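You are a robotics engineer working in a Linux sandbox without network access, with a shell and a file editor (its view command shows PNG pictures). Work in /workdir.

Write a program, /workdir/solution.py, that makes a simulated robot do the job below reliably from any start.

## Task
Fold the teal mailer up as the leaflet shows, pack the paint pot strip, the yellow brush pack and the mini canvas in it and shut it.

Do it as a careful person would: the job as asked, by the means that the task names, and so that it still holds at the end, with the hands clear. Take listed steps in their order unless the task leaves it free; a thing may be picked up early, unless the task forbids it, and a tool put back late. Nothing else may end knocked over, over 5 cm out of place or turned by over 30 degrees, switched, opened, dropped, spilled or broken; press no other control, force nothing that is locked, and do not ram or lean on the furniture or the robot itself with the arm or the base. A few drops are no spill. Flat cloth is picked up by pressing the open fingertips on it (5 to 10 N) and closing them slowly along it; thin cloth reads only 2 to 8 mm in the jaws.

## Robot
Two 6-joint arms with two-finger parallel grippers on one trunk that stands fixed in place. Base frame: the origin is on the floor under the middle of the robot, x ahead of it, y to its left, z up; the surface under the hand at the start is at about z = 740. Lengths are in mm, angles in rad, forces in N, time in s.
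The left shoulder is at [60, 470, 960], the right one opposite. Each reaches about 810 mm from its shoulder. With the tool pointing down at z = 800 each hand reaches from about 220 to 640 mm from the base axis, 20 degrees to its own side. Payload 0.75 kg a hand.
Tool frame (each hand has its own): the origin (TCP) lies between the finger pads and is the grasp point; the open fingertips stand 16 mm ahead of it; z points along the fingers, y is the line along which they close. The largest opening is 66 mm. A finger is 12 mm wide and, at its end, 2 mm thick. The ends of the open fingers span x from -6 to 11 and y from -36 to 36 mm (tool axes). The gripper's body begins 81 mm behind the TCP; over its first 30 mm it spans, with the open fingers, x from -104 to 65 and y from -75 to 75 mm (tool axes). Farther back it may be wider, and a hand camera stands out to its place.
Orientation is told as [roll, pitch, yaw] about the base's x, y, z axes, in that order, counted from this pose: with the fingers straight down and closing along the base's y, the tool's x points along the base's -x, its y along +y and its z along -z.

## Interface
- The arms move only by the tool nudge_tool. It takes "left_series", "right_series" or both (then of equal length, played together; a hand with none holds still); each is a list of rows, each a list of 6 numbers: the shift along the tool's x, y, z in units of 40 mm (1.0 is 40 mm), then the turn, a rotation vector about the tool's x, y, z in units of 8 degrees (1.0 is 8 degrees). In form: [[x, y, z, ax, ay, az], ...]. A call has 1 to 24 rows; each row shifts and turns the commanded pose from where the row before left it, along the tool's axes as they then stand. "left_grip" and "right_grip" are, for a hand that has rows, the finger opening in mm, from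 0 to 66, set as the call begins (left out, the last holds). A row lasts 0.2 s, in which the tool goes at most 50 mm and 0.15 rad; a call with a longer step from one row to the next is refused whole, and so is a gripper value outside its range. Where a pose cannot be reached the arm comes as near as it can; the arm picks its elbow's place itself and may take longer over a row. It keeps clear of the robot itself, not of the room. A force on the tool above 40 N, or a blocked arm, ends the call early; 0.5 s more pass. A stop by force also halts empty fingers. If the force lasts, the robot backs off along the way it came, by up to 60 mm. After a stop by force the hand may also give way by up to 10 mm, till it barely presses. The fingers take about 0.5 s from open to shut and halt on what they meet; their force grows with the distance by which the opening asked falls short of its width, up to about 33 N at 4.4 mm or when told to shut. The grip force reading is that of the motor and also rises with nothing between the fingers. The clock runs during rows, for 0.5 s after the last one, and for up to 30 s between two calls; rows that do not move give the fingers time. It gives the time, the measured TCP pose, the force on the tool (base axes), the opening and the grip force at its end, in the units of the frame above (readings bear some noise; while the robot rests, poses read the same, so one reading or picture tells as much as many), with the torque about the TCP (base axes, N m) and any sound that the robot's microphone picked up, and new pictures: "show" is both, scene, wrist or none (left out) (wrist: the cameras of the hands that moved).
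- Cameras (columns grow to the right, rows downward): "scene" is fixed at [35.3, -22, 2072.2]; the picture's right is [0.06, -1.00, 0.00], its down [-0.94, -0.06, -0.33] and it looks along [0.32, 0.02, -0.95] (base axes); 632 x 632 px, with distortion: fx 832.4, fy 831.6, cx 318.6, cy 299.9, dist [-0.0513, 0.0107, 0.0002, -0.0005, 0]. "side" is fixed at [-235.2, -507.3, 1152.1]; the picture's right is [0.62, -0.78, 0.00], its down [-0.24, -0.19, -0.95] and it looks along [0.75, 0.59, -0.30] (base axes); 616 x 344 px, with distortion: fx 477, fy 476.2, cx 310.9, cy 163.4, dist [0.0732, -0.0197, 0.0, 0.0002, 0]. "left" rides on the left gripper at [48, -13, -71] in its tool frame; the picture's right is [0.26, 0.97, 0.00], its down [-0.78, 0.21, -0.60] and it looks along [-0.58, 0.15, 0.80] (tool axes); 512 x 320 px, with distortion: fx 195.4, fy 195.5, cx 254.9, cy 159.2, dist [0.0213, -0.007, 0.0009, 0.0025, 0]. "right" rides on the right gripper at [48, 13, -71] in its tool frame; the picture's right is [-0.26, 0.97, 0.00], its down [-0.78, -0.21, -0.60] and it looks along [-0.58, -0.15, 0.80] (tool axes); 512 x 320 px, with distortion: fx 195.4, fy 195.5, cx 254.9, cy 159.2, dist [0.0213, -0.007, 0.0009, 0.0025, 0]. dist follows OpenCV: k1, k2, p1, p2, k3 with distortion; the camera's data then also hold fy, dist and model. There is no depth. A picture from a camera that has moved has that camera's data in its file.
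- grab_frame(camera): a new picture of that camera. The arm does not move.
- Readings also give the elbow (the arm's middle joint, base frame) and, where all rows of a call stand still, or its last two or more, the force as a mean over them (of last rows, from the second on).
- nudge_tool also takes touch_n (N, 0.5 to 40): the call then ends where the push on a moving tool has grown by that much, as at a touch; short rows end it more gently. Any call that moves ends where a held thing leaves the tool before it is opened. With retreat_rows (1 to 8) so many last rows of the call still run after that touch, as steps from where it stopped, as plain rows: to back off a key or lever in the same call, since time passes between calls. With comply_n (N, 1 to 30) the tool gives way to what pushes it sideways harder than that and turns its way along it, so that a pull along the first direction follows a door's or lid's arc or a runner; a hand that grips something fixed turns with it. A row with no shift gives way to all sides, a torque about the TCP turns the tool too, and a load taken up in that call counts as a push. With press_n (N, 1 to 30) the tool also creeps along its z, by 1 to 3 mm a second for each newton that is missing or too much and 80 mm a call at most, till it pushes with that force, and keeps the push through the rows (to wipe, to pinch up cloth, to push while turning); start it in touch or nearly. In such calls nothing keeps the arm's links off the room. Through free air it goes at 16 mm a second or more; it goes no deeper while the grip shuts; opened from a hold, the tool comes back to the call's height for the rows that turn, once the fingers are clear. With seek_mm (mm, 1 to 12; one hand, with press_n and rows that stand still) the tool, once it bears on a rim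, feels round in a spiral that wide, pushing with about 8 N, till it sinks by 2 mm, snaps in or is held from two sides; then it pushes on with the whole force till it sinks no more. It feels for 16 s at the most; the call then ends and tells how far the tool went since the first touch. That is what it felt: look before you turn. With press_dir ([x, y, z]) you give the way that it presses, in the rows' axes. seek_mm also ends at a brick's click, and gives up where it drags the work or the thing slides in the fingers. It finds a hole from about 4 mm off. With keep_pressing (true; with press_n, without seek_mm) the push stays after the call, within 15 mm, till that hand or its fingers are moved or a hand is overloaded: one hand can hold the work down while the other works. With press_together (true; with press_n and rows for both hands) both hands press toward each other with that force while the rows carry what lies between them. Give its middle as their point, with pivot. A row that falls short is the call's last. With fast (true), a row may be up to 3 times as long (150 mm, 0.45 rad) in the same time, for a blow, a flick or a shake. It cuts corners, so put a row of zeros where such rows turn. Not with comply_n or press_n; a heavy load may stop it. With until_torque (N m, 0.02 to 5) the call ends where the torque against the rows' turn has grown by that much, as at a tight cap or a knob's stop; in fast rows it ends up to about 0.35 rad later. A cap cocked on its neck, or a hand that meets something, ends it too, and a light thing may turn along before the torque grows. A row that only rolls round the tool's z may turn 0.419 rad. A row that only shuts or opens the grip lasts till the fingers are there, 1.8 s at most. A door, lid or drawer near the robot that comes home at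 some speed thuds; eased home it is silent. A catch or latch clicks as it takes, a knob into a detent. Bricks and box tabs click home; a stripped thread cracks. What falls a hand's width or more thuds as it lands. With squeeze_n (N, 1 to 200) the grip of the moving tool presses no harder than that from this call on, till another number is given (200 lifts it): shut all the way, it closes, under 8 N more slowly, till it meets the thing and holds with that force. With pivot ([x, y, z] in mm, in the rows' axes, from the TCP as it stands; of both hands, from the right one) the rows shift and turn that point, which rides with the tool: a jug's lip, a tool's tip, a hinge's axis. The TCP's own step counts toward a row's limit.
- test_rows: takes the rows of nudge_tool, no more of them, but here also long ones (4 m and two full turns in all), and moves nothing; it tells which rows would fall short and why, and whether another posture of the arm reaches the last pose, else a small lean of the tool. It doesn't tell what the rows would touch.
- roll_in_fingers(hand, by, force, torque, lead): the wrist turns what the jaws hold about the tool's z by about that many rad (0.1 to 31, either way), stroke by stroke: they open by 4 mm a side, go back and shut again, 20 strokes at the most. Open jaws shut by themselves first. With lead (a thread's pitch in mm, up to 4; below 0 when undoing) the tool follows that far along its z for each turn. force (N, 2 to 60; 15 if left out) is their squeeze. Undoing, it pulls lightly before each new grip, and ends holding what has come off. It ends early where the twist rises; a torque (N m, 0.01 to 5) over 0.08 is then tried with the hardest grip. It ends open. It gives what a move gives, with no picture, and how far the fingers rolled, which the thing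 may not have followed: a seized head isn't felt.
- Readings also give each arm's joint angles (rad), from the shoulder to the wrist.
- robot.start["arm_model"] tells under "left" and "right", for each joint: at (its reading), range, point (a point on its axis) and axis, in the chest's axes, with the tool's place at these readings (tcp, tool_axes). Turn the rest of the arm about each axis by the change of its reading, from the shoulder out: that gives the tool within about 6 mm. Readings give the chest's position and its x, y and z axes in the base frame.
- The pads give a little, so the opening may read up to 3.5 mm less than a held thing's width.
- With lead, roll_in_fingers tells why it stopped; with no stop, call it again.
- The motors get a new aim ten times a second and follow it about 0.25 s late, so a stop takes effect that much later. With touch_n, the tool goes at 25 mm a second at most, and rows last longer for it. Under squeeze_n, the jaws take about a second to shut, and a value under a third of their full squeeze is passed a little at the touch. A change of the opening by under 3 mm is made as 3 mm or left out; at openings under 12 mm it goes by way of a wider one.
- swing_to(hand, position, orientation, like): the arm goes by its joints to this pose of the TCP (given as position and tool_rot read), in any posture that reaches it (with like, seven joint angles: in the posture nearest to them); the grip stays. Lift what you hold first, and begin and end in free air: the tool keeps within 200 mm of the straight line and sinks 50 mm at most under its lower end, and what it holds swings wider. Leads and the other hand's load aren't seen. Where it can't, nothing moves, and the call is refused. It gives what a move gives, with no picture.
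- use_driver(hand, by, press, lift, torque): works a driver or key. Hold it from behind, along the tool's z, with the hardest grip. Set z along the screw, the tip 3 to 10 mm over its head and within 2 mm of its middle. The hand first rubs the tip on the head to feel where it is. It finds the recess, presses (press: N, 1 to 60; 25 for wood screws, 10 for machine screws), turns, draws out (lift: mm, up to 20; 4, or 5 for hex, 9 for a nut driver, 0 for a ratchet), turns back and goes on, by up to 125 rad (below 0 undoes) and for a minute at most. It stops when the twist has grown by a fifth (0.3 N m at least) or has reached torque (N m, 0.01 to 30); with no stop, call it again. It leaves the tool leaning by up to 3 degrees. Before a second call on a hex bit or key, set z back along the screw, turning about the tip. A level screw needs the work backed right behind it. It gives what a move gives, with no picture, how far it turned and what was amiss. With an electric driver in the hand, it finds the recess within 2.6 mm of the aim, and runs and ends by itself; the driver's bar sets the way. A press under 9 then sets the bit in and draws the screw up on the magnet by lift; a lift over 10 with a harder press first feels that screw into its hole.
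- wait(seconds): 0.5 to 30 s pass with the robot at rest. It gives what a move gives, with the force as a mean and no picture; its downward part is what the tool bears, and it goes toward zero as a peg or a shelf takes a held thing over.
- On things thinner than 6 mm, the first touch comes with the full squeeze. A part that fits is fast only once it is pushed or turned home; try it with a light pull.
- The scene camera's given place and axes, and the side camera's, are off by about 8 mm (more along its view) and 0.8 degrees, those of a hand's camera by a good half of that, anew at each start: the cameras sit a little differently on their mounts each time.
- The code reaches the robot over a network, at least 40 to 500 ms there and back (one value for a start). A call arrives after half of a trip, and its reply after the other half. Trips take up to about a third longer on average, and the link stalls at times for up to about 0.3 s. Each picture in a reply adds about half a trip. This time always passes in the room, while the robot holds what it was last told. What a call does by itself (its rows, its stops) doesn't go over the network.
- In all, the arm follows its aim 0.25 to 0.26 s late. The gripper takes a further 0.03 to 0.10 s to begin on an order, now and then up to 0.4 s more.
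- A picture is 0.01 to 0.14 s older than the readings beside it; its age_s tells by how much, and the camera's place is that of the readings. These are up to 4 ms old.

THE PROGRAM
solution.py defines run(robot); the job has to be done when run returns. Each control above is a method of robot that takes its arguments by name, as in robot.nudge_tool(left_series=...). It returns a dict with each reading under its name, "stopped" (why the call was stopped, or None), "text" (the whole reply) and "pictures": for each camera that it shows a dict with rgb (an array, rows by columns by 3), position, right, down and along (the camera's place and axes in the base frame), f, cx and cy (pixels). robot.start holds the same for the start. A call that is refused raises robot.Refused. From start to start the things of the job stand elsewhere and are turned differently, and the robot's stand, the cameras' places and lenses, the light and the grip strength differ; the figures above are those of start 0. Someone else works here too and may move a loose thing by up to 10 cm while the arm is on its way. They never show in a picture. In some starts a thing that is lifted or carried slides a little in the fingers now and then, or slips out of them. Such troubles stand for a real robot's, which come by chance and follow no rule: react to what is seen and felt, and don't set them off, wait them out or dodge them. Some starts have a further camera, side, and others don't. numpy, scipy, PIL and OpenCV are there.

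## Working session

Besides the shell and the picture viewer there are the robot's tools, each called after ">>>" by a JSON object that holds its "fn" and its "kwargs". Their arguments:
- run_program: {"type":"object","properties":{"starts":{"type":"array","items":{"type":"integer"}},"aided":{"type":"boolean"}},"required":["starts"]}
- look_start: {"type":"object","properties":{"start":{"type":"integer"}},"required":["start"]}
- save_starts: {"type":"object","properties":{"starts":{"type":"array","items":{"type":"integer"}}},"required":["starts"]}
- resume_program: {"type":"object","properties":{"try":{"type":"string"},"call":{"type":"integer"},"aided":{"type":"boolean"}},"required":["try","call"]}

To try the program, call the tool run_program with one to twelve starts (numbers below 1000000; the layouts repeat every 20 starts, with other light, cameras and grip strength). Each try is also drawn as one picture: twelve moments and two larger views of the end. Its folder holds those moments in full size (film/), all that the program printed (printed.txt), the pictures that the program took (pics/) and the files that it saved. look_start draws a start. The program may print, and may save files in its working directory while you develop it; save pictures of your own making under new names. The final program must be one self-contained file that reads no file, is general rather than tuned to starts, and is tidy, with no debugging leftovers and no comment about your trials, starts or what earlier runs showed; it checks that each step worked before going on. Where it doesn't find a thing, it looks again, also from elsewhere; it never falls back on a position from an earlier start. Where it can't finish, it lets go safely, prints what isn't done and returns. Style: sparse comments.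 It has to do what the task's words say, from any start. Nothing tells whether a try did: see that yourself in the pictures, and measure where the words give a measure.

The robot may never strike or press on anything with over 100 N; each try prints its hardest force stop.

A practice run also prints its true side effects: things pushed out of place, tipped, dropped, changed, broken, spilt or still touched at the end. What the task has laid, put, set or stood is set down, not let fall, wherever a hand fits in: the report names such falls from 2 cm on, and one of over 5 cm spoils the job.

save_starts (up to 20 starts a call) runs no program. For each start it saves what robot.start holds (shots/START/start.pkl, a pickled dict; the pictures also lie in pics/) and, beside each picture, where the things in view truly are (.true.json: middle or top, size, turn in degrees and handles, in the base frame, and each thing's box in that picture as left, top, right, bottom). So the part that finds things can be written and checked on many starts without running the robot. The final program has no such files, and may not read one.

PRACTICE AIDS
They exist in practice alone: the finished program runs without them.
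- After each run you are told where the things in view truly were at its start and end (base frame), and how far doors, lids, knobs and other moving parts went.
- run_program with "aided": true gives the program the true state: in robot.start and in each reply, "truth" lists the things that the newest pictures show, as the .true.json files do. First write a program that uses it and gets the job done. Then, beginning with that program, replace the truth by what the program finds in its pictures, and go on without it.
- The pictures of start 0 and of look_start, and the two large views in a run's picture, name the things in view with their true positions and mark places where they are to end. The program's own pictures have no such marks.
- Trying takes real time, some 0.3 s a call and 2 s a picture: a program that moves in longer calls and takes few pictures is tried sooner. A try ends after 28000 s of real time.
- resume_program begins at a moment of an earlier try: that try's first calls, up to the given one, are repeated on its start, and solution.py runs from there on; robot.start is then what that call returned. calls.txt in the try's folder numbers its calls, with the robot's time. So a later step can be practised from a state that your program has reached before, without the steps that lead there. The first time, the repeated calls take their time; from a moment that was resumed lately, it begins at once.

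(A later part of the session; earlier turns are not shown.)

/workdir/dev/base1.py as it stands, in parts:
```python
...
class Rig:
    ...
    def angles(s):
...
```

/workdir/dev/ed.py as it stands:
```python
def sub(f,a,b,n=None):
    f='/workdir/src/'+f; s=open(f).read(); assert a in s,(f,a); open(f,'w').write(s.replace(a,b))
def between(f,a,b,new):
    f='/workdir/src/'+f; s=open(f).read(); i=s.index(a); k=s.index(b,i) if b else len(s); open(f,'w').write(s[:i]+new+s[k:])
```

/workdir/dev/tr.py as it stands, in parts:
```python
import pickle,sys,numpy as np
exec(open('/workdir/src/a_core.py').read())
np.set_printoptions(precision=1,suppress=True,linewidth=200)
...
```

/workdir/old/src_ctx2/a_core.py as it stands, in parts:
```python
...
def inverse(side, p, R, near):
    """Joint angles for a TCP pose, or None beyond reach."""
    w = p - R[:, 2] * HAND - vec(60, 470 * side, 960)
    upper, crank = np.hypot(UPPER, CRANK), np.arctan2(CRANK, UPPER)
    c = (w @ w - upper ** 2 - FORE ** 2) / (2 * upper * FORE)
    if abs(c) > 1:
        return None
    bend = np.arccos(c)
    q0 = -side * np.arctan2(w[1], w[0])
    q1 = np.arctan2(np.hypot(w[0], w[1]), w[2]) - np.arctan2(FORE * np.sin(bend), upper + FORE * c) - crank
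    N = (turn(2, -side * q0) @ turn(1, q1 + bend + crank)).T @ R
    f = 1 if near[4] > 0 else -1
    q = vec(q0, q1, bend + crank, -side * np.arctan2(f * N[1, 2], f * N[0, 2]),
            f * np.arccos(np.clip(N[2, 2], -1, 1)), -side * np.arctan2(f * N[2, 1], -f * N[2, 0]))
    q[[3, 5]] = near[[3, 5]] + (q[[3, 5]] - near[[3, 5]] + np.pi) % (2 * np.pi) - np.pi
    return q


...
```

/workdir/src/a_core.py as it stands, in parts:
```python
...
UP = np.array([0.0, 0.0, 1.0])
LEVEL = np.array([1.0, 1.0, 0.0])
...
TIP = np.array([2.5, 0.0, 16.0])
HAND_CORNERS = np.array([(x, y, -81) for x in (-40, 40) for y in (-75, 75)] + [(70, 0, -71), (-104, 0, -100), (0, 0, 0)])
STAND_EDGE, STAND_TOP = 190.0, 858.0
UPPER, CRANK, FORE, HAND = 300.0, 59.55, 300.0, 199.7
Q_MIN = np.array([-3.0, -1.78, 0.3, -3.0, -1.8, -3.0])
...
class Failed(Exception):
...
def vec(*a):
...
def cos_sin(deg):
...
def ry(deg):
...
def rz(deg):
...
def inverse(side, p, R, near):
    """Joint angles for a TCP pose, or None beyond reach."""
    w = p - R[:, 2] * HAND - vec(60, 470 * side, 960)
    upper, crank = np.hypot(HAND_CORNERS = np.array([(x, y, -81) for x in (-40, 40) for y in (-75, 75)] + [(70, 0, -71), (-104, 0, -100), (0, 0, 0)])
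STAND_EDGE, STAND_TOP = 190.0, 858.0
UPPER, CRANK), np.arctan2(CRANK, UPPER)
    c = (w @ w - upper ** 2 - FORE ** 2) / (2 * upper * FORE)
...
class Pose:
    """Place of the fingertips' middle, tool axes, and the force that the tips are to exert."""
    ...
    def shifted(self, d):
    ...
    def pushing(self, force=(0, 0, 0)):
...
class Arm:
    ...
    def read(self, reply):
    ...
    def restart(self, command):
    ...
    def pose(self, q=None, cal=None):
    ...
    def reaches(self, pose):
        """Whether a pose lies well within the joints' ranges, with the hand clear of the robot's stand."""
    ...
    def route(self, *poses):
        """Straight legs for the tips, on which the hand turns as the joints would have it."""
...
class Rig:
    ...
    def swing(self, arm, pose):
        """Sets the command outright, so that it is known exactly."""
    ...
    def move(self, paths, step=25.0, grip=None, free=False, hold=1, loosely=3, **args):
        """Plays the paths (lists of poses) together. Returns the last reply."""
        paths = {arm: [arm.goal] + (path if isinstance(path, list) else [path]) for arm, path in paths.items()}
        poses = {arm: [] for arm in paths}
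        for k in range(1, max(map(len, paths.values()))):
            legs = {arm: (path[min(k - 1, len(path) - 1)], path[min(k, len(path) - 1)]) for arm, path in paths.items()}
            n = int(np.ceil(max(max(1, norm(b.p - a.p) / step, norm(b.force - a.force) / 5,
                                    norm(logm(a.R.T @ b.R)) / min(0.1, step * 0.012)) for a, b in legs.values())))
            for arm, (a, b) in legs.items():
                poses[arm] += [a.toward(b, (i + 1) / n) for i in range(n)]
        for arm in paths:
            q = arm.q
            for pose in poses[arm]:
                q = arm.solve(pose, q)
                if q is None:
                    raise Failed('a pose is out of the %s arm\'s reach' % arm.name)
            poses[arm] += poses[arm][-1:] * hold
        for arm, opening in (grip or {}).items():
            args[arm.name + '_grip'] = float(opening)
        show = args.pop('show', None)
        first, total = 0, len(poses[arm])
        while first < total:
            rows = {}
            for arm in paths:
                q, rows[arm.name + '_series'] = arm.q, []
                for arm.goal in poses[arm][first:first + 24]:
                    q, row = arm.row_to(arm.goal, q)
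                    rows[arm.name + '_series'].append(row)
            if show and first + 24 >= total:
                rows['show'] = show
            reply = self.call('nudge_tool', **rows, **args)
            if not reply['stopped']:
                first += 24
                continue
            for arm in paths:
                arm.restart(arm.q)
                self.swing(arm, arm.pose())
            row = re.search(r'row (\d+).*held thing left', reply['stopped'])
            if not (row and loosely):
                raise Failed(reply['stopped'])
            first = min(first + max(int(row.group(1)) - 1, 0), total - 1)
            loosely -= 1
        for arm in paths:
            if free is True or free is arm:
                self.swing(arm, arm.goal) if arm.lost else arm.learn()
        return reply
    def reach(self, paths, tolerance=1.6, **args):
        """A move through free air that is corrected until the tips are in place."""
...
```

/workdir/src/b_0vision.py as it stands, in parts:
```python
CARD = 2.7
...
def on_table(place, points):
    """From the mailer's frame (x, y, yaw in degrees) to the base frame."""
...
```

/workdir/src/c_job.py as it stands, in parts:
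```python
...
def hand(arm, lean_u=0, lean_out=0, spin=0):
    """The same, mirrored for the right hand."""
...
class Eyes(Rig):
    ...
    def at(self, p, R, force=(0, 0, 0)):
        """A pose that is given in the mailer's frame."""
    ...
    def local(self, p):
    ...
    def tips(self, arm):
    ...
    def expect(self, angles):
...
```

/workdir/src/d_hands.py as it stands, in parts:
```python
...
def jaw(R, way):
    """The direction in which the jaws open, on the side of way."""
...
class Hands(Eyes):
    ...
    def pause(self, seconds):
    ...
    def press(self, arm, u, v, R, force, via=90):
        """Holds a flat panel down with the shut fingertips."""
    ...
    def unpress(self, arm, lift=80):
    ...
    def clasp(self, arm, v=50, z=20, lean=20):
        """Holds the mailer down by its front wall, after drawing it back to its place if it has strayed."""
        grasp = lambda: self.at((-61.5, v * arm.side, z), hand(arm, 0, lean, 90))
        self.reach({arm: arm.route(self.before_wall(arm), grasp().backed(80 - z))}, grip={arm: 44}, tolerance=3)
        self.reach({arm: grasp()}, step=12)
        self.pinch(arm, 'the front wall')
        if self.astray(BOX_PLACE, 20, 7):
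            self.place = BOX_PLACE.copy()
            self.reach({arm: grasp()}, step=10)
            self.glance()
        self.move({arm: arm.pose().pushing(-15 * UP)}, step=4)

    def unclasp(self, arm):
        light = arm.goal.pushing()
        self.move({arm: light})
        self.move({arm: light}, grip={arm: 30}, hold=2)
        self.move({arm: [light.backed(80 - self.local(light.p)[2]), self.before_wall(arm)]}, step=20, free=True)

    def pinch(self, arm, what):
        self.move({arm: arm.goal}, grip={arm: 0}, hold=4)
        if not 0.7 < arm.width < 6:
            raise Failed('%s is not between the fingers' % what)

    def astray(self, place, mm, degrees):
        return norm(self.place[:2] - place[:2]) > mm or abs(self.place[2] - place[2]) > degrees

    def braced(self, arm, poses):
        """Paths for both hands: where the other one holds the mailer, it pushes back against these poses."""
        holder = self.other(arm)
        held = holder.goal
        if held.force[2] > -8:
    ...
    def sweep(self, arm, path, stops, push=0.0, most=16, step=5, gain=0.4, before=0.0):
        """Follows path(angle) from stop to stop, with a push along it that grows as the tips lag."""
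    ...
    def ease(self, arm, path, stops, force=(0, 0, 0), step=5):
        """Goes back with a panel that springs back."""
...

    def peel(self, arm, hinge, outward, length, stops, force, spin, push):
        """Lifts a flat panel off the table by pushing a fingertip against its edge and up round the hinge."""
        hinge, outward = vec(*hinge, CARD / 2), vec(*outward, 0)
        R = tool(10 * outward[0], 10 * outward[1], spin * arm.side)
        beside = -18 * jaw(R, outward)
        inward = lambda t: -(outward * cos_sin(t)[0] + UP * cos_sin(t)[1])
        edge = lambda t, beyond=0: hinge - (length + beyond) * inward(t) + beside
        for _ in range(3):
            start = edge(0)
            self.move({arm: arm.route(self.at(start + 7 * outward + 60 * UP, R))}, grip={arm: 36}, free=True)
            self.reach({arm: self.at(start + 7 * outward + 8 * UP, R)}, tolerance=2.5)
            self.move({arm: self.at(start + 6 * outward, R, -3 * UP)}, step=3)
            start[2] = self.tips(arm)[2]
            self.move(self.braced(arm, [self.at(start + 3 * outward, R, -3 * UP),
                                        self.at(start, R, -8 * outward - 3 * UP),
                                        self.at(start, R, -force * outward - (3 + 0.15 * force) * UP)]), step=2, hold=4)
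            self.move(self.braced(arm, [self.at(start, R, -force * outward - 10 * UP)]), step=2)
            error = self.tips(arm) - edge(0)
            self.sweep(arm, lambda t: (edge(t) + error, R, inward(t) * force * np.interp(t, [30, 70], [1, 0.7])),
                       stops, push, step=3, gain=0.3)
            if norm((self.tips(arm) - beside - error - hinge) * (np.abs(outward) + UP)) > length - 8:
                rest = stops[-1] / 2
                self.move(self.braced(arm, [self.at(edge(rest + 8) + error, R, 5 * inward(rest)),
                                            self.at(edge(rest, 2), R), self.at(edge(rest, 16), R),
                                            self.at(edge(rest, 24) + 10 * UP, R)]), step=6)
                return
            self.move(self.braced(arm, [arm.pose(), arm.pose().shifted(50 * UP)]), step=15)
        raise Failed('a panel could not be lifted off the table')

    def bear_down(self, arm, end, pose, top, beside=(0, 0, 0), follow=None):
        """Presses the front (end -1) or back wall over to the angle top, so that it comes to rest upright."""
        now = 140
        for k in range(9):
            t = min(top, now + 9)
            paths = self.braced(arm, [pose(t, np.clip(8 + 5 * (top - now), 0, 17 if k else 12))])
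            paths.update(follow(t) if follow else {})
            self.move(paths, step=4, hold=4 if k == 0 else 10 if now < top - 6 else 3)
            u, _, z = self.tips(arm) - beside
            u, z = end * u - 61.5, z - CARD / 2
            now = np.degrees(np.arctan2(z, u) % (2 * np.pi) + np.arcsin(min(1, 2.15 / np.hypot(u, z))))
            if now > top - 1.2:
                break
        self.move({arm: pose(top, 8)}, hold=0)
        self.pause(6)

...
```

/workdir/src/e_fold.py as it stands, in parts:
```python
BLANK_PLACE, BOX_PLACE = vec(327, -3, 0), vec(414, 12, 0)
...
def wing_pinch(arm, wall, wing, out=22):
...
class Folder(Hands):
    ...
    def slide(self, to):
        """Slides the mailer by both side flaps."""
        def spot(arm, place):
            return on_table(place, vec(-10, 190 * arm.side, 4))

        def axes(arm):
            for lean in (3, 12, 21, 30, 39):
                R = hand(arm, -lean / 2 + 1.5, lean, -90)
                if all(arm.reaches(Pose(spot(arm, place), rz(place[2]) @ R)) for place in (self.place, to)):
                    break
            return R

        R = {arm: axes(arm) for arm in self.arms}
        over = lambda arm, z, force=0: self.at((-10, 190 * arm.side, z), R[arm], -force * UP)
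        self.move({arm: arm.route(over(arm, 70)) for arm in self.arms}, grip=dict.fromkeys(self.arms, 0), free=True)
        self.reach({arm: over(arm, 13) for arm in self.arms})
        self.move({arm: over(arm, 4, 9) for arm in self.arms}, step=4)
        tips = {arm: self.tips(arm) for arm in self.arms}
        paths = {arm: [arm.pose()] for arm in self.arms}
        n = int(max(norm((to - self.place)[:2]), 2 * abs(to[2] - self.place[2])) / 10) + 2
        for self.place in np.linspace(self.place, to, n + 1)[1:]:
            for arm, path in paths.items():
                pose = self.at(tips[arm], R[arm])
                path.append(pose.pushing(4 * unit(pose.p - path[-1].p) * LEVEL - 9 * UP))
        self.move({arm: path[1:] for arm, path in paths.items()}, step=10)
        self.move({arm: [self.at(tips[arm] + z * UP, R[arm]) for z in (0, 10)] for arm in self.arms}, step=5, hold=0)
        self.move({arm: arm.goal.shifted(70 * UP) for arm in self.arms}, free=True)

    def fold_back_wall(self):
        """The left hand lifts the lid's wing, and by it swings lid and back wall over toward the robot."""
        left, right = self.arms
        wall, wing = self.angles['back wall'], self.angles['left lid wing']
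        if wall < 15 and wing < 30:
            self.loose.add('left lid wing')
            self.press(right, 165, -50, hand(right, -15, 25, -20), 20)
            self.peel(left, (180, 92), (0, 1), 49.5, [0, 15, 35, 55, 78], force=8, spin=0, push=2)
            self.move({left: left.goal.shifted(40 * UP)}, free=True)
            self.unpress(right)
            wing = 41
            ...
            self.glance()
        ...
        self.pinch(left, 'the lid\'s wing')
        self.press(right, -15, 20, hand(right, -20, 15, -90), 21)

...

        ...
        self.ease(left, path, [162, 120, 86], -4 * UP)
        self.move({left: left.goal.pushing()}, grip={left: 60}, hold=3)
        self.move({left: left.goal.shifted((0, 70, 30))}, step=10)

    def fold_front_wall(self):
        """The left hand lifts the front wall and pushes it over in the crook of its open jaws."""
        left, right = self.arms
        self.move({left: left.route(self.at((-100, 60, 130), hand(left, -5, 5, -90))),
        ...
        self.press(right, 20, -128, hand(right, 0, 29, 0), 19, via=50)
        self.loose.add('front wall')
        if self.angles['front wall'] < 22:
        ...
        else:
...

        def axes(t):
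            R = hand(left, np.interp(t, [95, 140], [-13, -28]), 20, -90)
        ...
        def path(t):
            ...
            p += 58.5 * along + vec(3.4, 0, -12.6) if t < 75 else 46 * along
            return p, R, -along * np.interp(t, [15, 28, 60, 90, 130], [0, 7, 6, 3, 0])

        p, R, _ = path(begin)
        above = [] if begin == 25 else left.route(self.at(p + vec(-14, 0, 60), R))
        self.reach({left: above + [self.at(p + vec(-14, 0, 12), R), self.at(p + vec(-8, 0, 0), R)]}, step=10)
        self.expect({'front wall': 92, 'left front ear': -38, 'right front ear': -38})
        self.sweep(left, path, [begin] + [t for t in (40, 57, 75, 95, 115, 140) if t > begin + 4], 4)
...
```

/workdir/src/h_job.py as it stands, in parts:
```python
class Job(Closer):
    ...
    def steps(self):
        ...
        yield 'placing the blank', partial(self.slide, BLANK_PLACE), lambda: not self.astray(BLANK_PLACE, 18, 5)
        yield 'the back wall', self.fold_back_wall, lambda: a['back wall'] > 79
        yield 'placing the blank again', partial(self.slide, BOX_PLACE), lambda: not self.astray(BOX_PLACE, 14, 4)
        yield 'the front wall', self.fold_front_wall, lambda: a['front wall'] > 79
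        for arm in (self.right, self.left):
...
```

```bash
cd /workdir && python3 - <<'EOF'
exec(open('/workdir/dev/ed.py').read())
sub('a_core.py','''np.hypot(HAND_CORNERS = np.array([(x, y, -81) for x in (-40, 40) for y in (-75, 75)] + [(70, 0, -71), (-104, 0, -100), (0, 0, 0)])
STAND_EDGE, STAND_TOP = 190.0, 858.0
UPPER''','np.hypot(UPPER')
sub('a_core.py','''HAND_CORNERS = np.array([(x, y, -81) for x in (-40, 40) for y in (-75, 75)] + [(70, 0, -71), (-104, 0, -100), (0, 0, 0)])
STAND_EDGE, STAND_TOP = 190.0, 858.0
''','''HAND_CORNERS = np.array([(x, y, -81) for x in (-30, 30) for y in (-75, 75)] + [(65, 0, -76), (-104, 0, -100)])
STAND_EDGE, STAND_TOP = 190.0, 857.0
''')
sub('a_core.py','''            if not reply['stopped']:
                first += 24
                continue
            for arm in paths:
                arm.restart(arm.q)
                self.swing(arm, arm.pose())
''','''            for arm in paths:
                if reply['stopped'] or arm.name + ' hand out of reach' in reply['text']:
                    arm.restart(arm.q)
                    self.swing(arm, arm.pose())
            if not reply['stopped']:
                first += 24
                continue
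''')
between('e_fold.py','        def spot(arm, place):','        self.move({arm: arm.route(over(arm, 70))','''        def footing(arm):
            for out, lean, u in itertools.product((3, 12, 21, 30, 39), (0, 12, 24), (-10, 35)):
                p, R = vec(u, 190 * arm.side, 0), hand(arm, lean + 1.5 - out / 2, out, -90)
                if all(arm.reaches(Pose(on_table(place, p), rz(place[2]) @ R)) for place in (self.place, to)):
                    return p, R
            raise Failed('the blank is out of reach')

        spot, R = {}, {}
        for arm in self.arms:
            spot[arm], R[arm] = footing(arm)
        over = lambda arm, z, force=0: self.at(spot[arm] + z * UP, R[arm], -force * UP)
''')
between('e_fold.py','    def fold_back_wall(self):','        self.press(right, -15, 20','''    def raise_wing(self):
        """Lifts the lid's left wing off the table by pushing a fingertip against its edge and up round the hinge."""
        left, right = self.arms
        hinge, R = vec(180, 92, CARD / 2), hand(left, 0, 10, 0)
        outward = lambda t: vec(0, *cos_sin(t))
        edge = lambda t, beyond=0: hinge + (49.5 + beyond) * outward(t) - 18 * jaw(R, outward(0))
        self.press(right, 165, -50, hand(right, -15, 25, -20), 20)
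        self.move({left: left.route(self.at(edge(0, 7) + 60 * UP, R))}, grip={left: 36}, free=True)
        self.reach({left: self.at(edge(0, 7) + 8 * UP, R)}, tolerance=2.5)
        self.move({left: self.at(edge(0, 6), R, -3 * UP)}, step=3)
        start = edge(0) * LEVEL + self.tips(left) * UP
        self.move(self.braced(left, [self.at(start + 3 * outward(0), R, -3 * UP), self.at(start, R, (0, -9, -4))]),
                  step=2, hold=4)
        self.move(self.braced(left, [self.at(start, R, (0, -9, -10))]), step=2)
        error = self.tips(left) - edge(0)
        self.expect({'left lid wing': 41})
        self.sweep(left, lambda t: (edge(t) + error, R, -outward(t) * np.interp(t, [30, 70], [9, 5.6])),
                   [0, 15, 35, 55, 78], 2, step=3, gain=0.3)
        self.move(self.braced(left, [self.at(edge(47) + error, R, -5 * outward(39)), self.at(edge(39, 2), R),
                                     self.at(edge(39, 16), R), self.at(edge(39, 24) + 10 * UP, R)]), step=6)
        self.move({left: left.goal.shifted(40 * UP)}, free=True)
        self.unpress(right)

    def take_wing(self):
        left, wall, wing = self.left, self.angles['back wall'], self.angles['left lid wing']
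        grasp = lambda out: self.at(*wing_pinch(left, wall, wing, out))
        self.reach({left: left.route(grasp(110)) + [grasp(58)]}, grip={left: 26 if wall < 15 else 44})
        self.reach({left: grasp(22)}, step=8)
        self.pinch(left, 'the lid\\'s wing')

    def release_wing(self):
        left = self.left
        self.move({left: left.goal.pushing()}, grip={left: 60}, hold=3)
        self.move({left: left.goal.shifted((0, 70, 30))}, step=10)

    def fold_back_wall(self):
        """By the wing, the left hand swings lid and back wall over toward the robot, and then draws the blank on."""
        left, right = self.arms
        wall = self.angles['back wall']
        self.take_wing()
''')
sub('e_fold.py','''        self.move({left: left.goal.pushing()}, grip={left: 60}, hold=3)
        self.move({left: left.goal.shifted((0, 70, 30))}, step=10)

    def fold_front_wall(self):
        """The left hand lifts the front wall and pushes it over in the crook of its open jaws."""
''','''        self.place = BOX_PLACE.copy()
        self.reach({left: self.at(*path(86)[:2])}, step=10)
        self.release_wing()

    def crease_front_wall(self):
        """The right hand keeps the front wall flat on the table while the left one tips the rest up by the wing."""
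        left, right = self.arms
        self.take_wing()
        hinge, held = vec(-61.5, 0, CARD / 2), left.goal
        self.press(right, -75, -25, hand(right, -25, 20, -90), 21, via=70)
        p, R = self.local(held.p) - hinge, rz(-self.place[2]) @ held.R
        path = lambda t: (hinge + ry(-t) @ p, ry(-t) @ R, np.zeros(3))
        self.expect({'front wall': 27})
        self.sweep(left, path, [0, 12, 30, 52], 2, most=5, step=4)
        self.pause(4)
        self.ease(left, path, [52, 26])
        self.unpress(right, 40)
        self.ease(left, path, [26, 0])
        self.release_wing()

    def fold_front_wall(self):
        """The left hand pushes the front wall over in the crook of its open jaws."""
''')
between('e_fold.py',"        self.loose.add('front wall')","        def axes(t):","""        begin = np.clip(self.angles['front wall'] - 5, 15, 70)

""")
sub('e_fold.py','''        above = [] if begin == 25 else left.route(self.at(p + vec(-14, 0, 60), R))
        self.reach({left: above + [self.at(p + vec(-14, 0, 12), R), self.at(p + vec(-8, 0, 0), R)]}, step=10)
''','''        self.reach({left: left.route(self.at(p + vec(-12, 0, 60), R)) + [self.at(p + vec(-10, 0, 2), R)]}, step=10)
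''')
sub('e_fold.py',"np.interp(t, [15, 28, 60, 90, 130], [0, 7, 6, 3, 0])","np.interp(t, [28, 60, 90, 130], [8, 6, 3, 0])")
sub('e_fold.py',"""        self.expect({'front wall': 92""","""        self.move(self.braced(left, [self.at(p, R), self.at(*path(begin))]), step=4)
        self.expect({'front wall': 92""")
between('d_hands.py','    def peel(self','    def bear_down','')
sub('h_job.py','''        yield 'the back wall', self''','''        yield 'raising the wing', self.raise_wing, lambda: a['left lid wing'] > 28
        yield 'the back wall', self''')
sub('h_job.py','''        yield 'the front wall', self''','''        yield 'creasing the front wall', self.crease_front_wall, lambda: a['front wall'] > 15
        yield 'the front wall', self''')
EOF
dev/mk; python3 dev/dry.py "range(20)" | cut -c1-150; python3 dev/dry.py "[16]" c
```

```text
done 0 392 [] {'pps': array([455., 450.,   0.]), 'ybp': array([ 500., -450.,    0.]), 'mc': array([ 320., -450.,    0.])}
done 1 392 [] {'pps': array([455., 450.,   0.]), 'ybp': array([ 500., -450.,    0.]), 'mc': array([ 320., -450.,    0.])}
done 2 381 [] {'pps': array([494., 516., -46.]), 'ybp': array([ 500., -450.,    0.]), 'mc': array([ 320., -450.,    0.])}
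done 3 393 [] {'pps': array([455., 450.,   0.]), 'ybp': array([ 500., -450.,    0.]), 'mc': array([ 320., -450.,    0.])}
done 4 394 [] {'pps': array([455., 450.,   0.]), 'ybp': array([ 500., -450.,    0.]), 'mc': array([ 320., -450.,    0.])}
done 5 394 [] {'pps': array([455., 450.,   0.]), 'ybp': array([ 500., -450.,    0.]), 'mc': array([ 320., -450.,    0.])}
done 6 393 [] {'pps': array([455., 450.,   0.]), 'ybp': array([ 500., -450.,    0.]), 'mc': array([ 320., -450.,    0.])}
done 7 394 [] {'pps': array([455., 450.,   0.]), 'ybp': array([ 500., -450.,    0.]), 'mc': array([ 320., -450.,    0.])}
done 8 380 [] {'pps': array([534., 475., 169.]), 'ybp': array([ 500., -450.,    0.]), 'mc': array([ 320., -450.,    0.])}
done 9 393 [] {'pps': array([455., 450.,   0.]), 'ybp': array([ 500., -450.,    0.]), 'mc': array([ 320., -450.,    0.])}
done 10 394 [] {'pps': array([455., 450.,   0.]), 'ybp': array([ 500., -450.,    0.]), 'mc': array([ 320., -450.,    0.])}
done 11 393 [] {'pps': array([455., 450.,   0.]), 'ybp': array([ 500., -450.,    0.]), 'mc': array([ 320., -450.,    0.])}
done 12 382 [] {'pps': array([455., 450.,   0.]), 'ybp': array([ 560., -450.,    0.]), 'mc': array([ 417., -490.,  -69.])}
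done 13 393 [] {'pps': array([455., 450.,   0.]), 'ybp': array([ 500., -450.,    0.]), 'mc': array([ 320., -450.,    0.])}
done 14 383 [] {'pps': array([659., 412., -35.]), 'ybp': array([ 500., -450.,    0.]), 'mc': array([ 320., -450.,    0.])}
done 15 392 [] {'pps': array([455., 450.,   0.]), 'ybp': array([ 500., -450.,    0.]), 'mc': array([ 320., -450.,    0.])}
done 16 392 [] {'pps': array([455., 450.,   0.]), 'ybp': array([ 500., -450.,    0.]), 'mc': array([ 320., -450.,    0.])}
done 17 393 [] {'pps': array([455., 450.,   0.]), 'ybp': array([ 500., -450.,    0.]), 'mc': array([ 320., -450.,    0.])}
done 18 391 [] {'pps': array([455., 450.,   0.]), 'ybp': array([ 500., -450.,    0.]), 'mc': array([ 320., -450.,    0.])}
done 19 393 [] {'pps': array([455., 450.,   0.]), 'ybp': array([ 500., -450.,    0.]), 'mc': array([ 320., -450.,    0.])}
  211 seat_wall 30 seat_wall 1288 L.d405/left lid wing 7 
  213 seat_wall 30 seat_wall 1289 L.d405/left lid wing 7 
  214 seat_wall 30 seat_wall 1291 L.d405/left lid wing 5 
  215 seat_wall 30 seat_wall 1292 L.d405/left lid wing 6 
  216 seat_wall 30 seat_wall 1296 L.d405/left lid wing 7 
  217 seat_wall 30 seat_wall 1297 L.d405/left lid wing 7 
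  218 seat_wall 30 seat_wall 1299 L.d405/left lid wing 7 
  219 seat_wall 30 seat_wall 1300 L.d405/left lid wing 7 
  242 seat_wall 30 seat_wall 1291 R.d405/right lid wing 8 
  243 seat_wall 30 seat_wall 1292 R.d405/right lid wing 8 
  292 pack 1469 set_down 1432 R.rail/lid 8 
  293 pack 1469 set_down 1433 R.rail/lid 8 
  311 attempt 32 crease_tuck_flap 1502 L.f-1/tuck flap -3 
  319 crease_wing 1515 clasp 970 R.rail/tuck flap 6 
done 16 392 [] {'pps': array([455., 450.,   0.]), 'ybp': array([ 500., -450.,    0.]), 'mc': array([ 320., -450.,    0.])}
```

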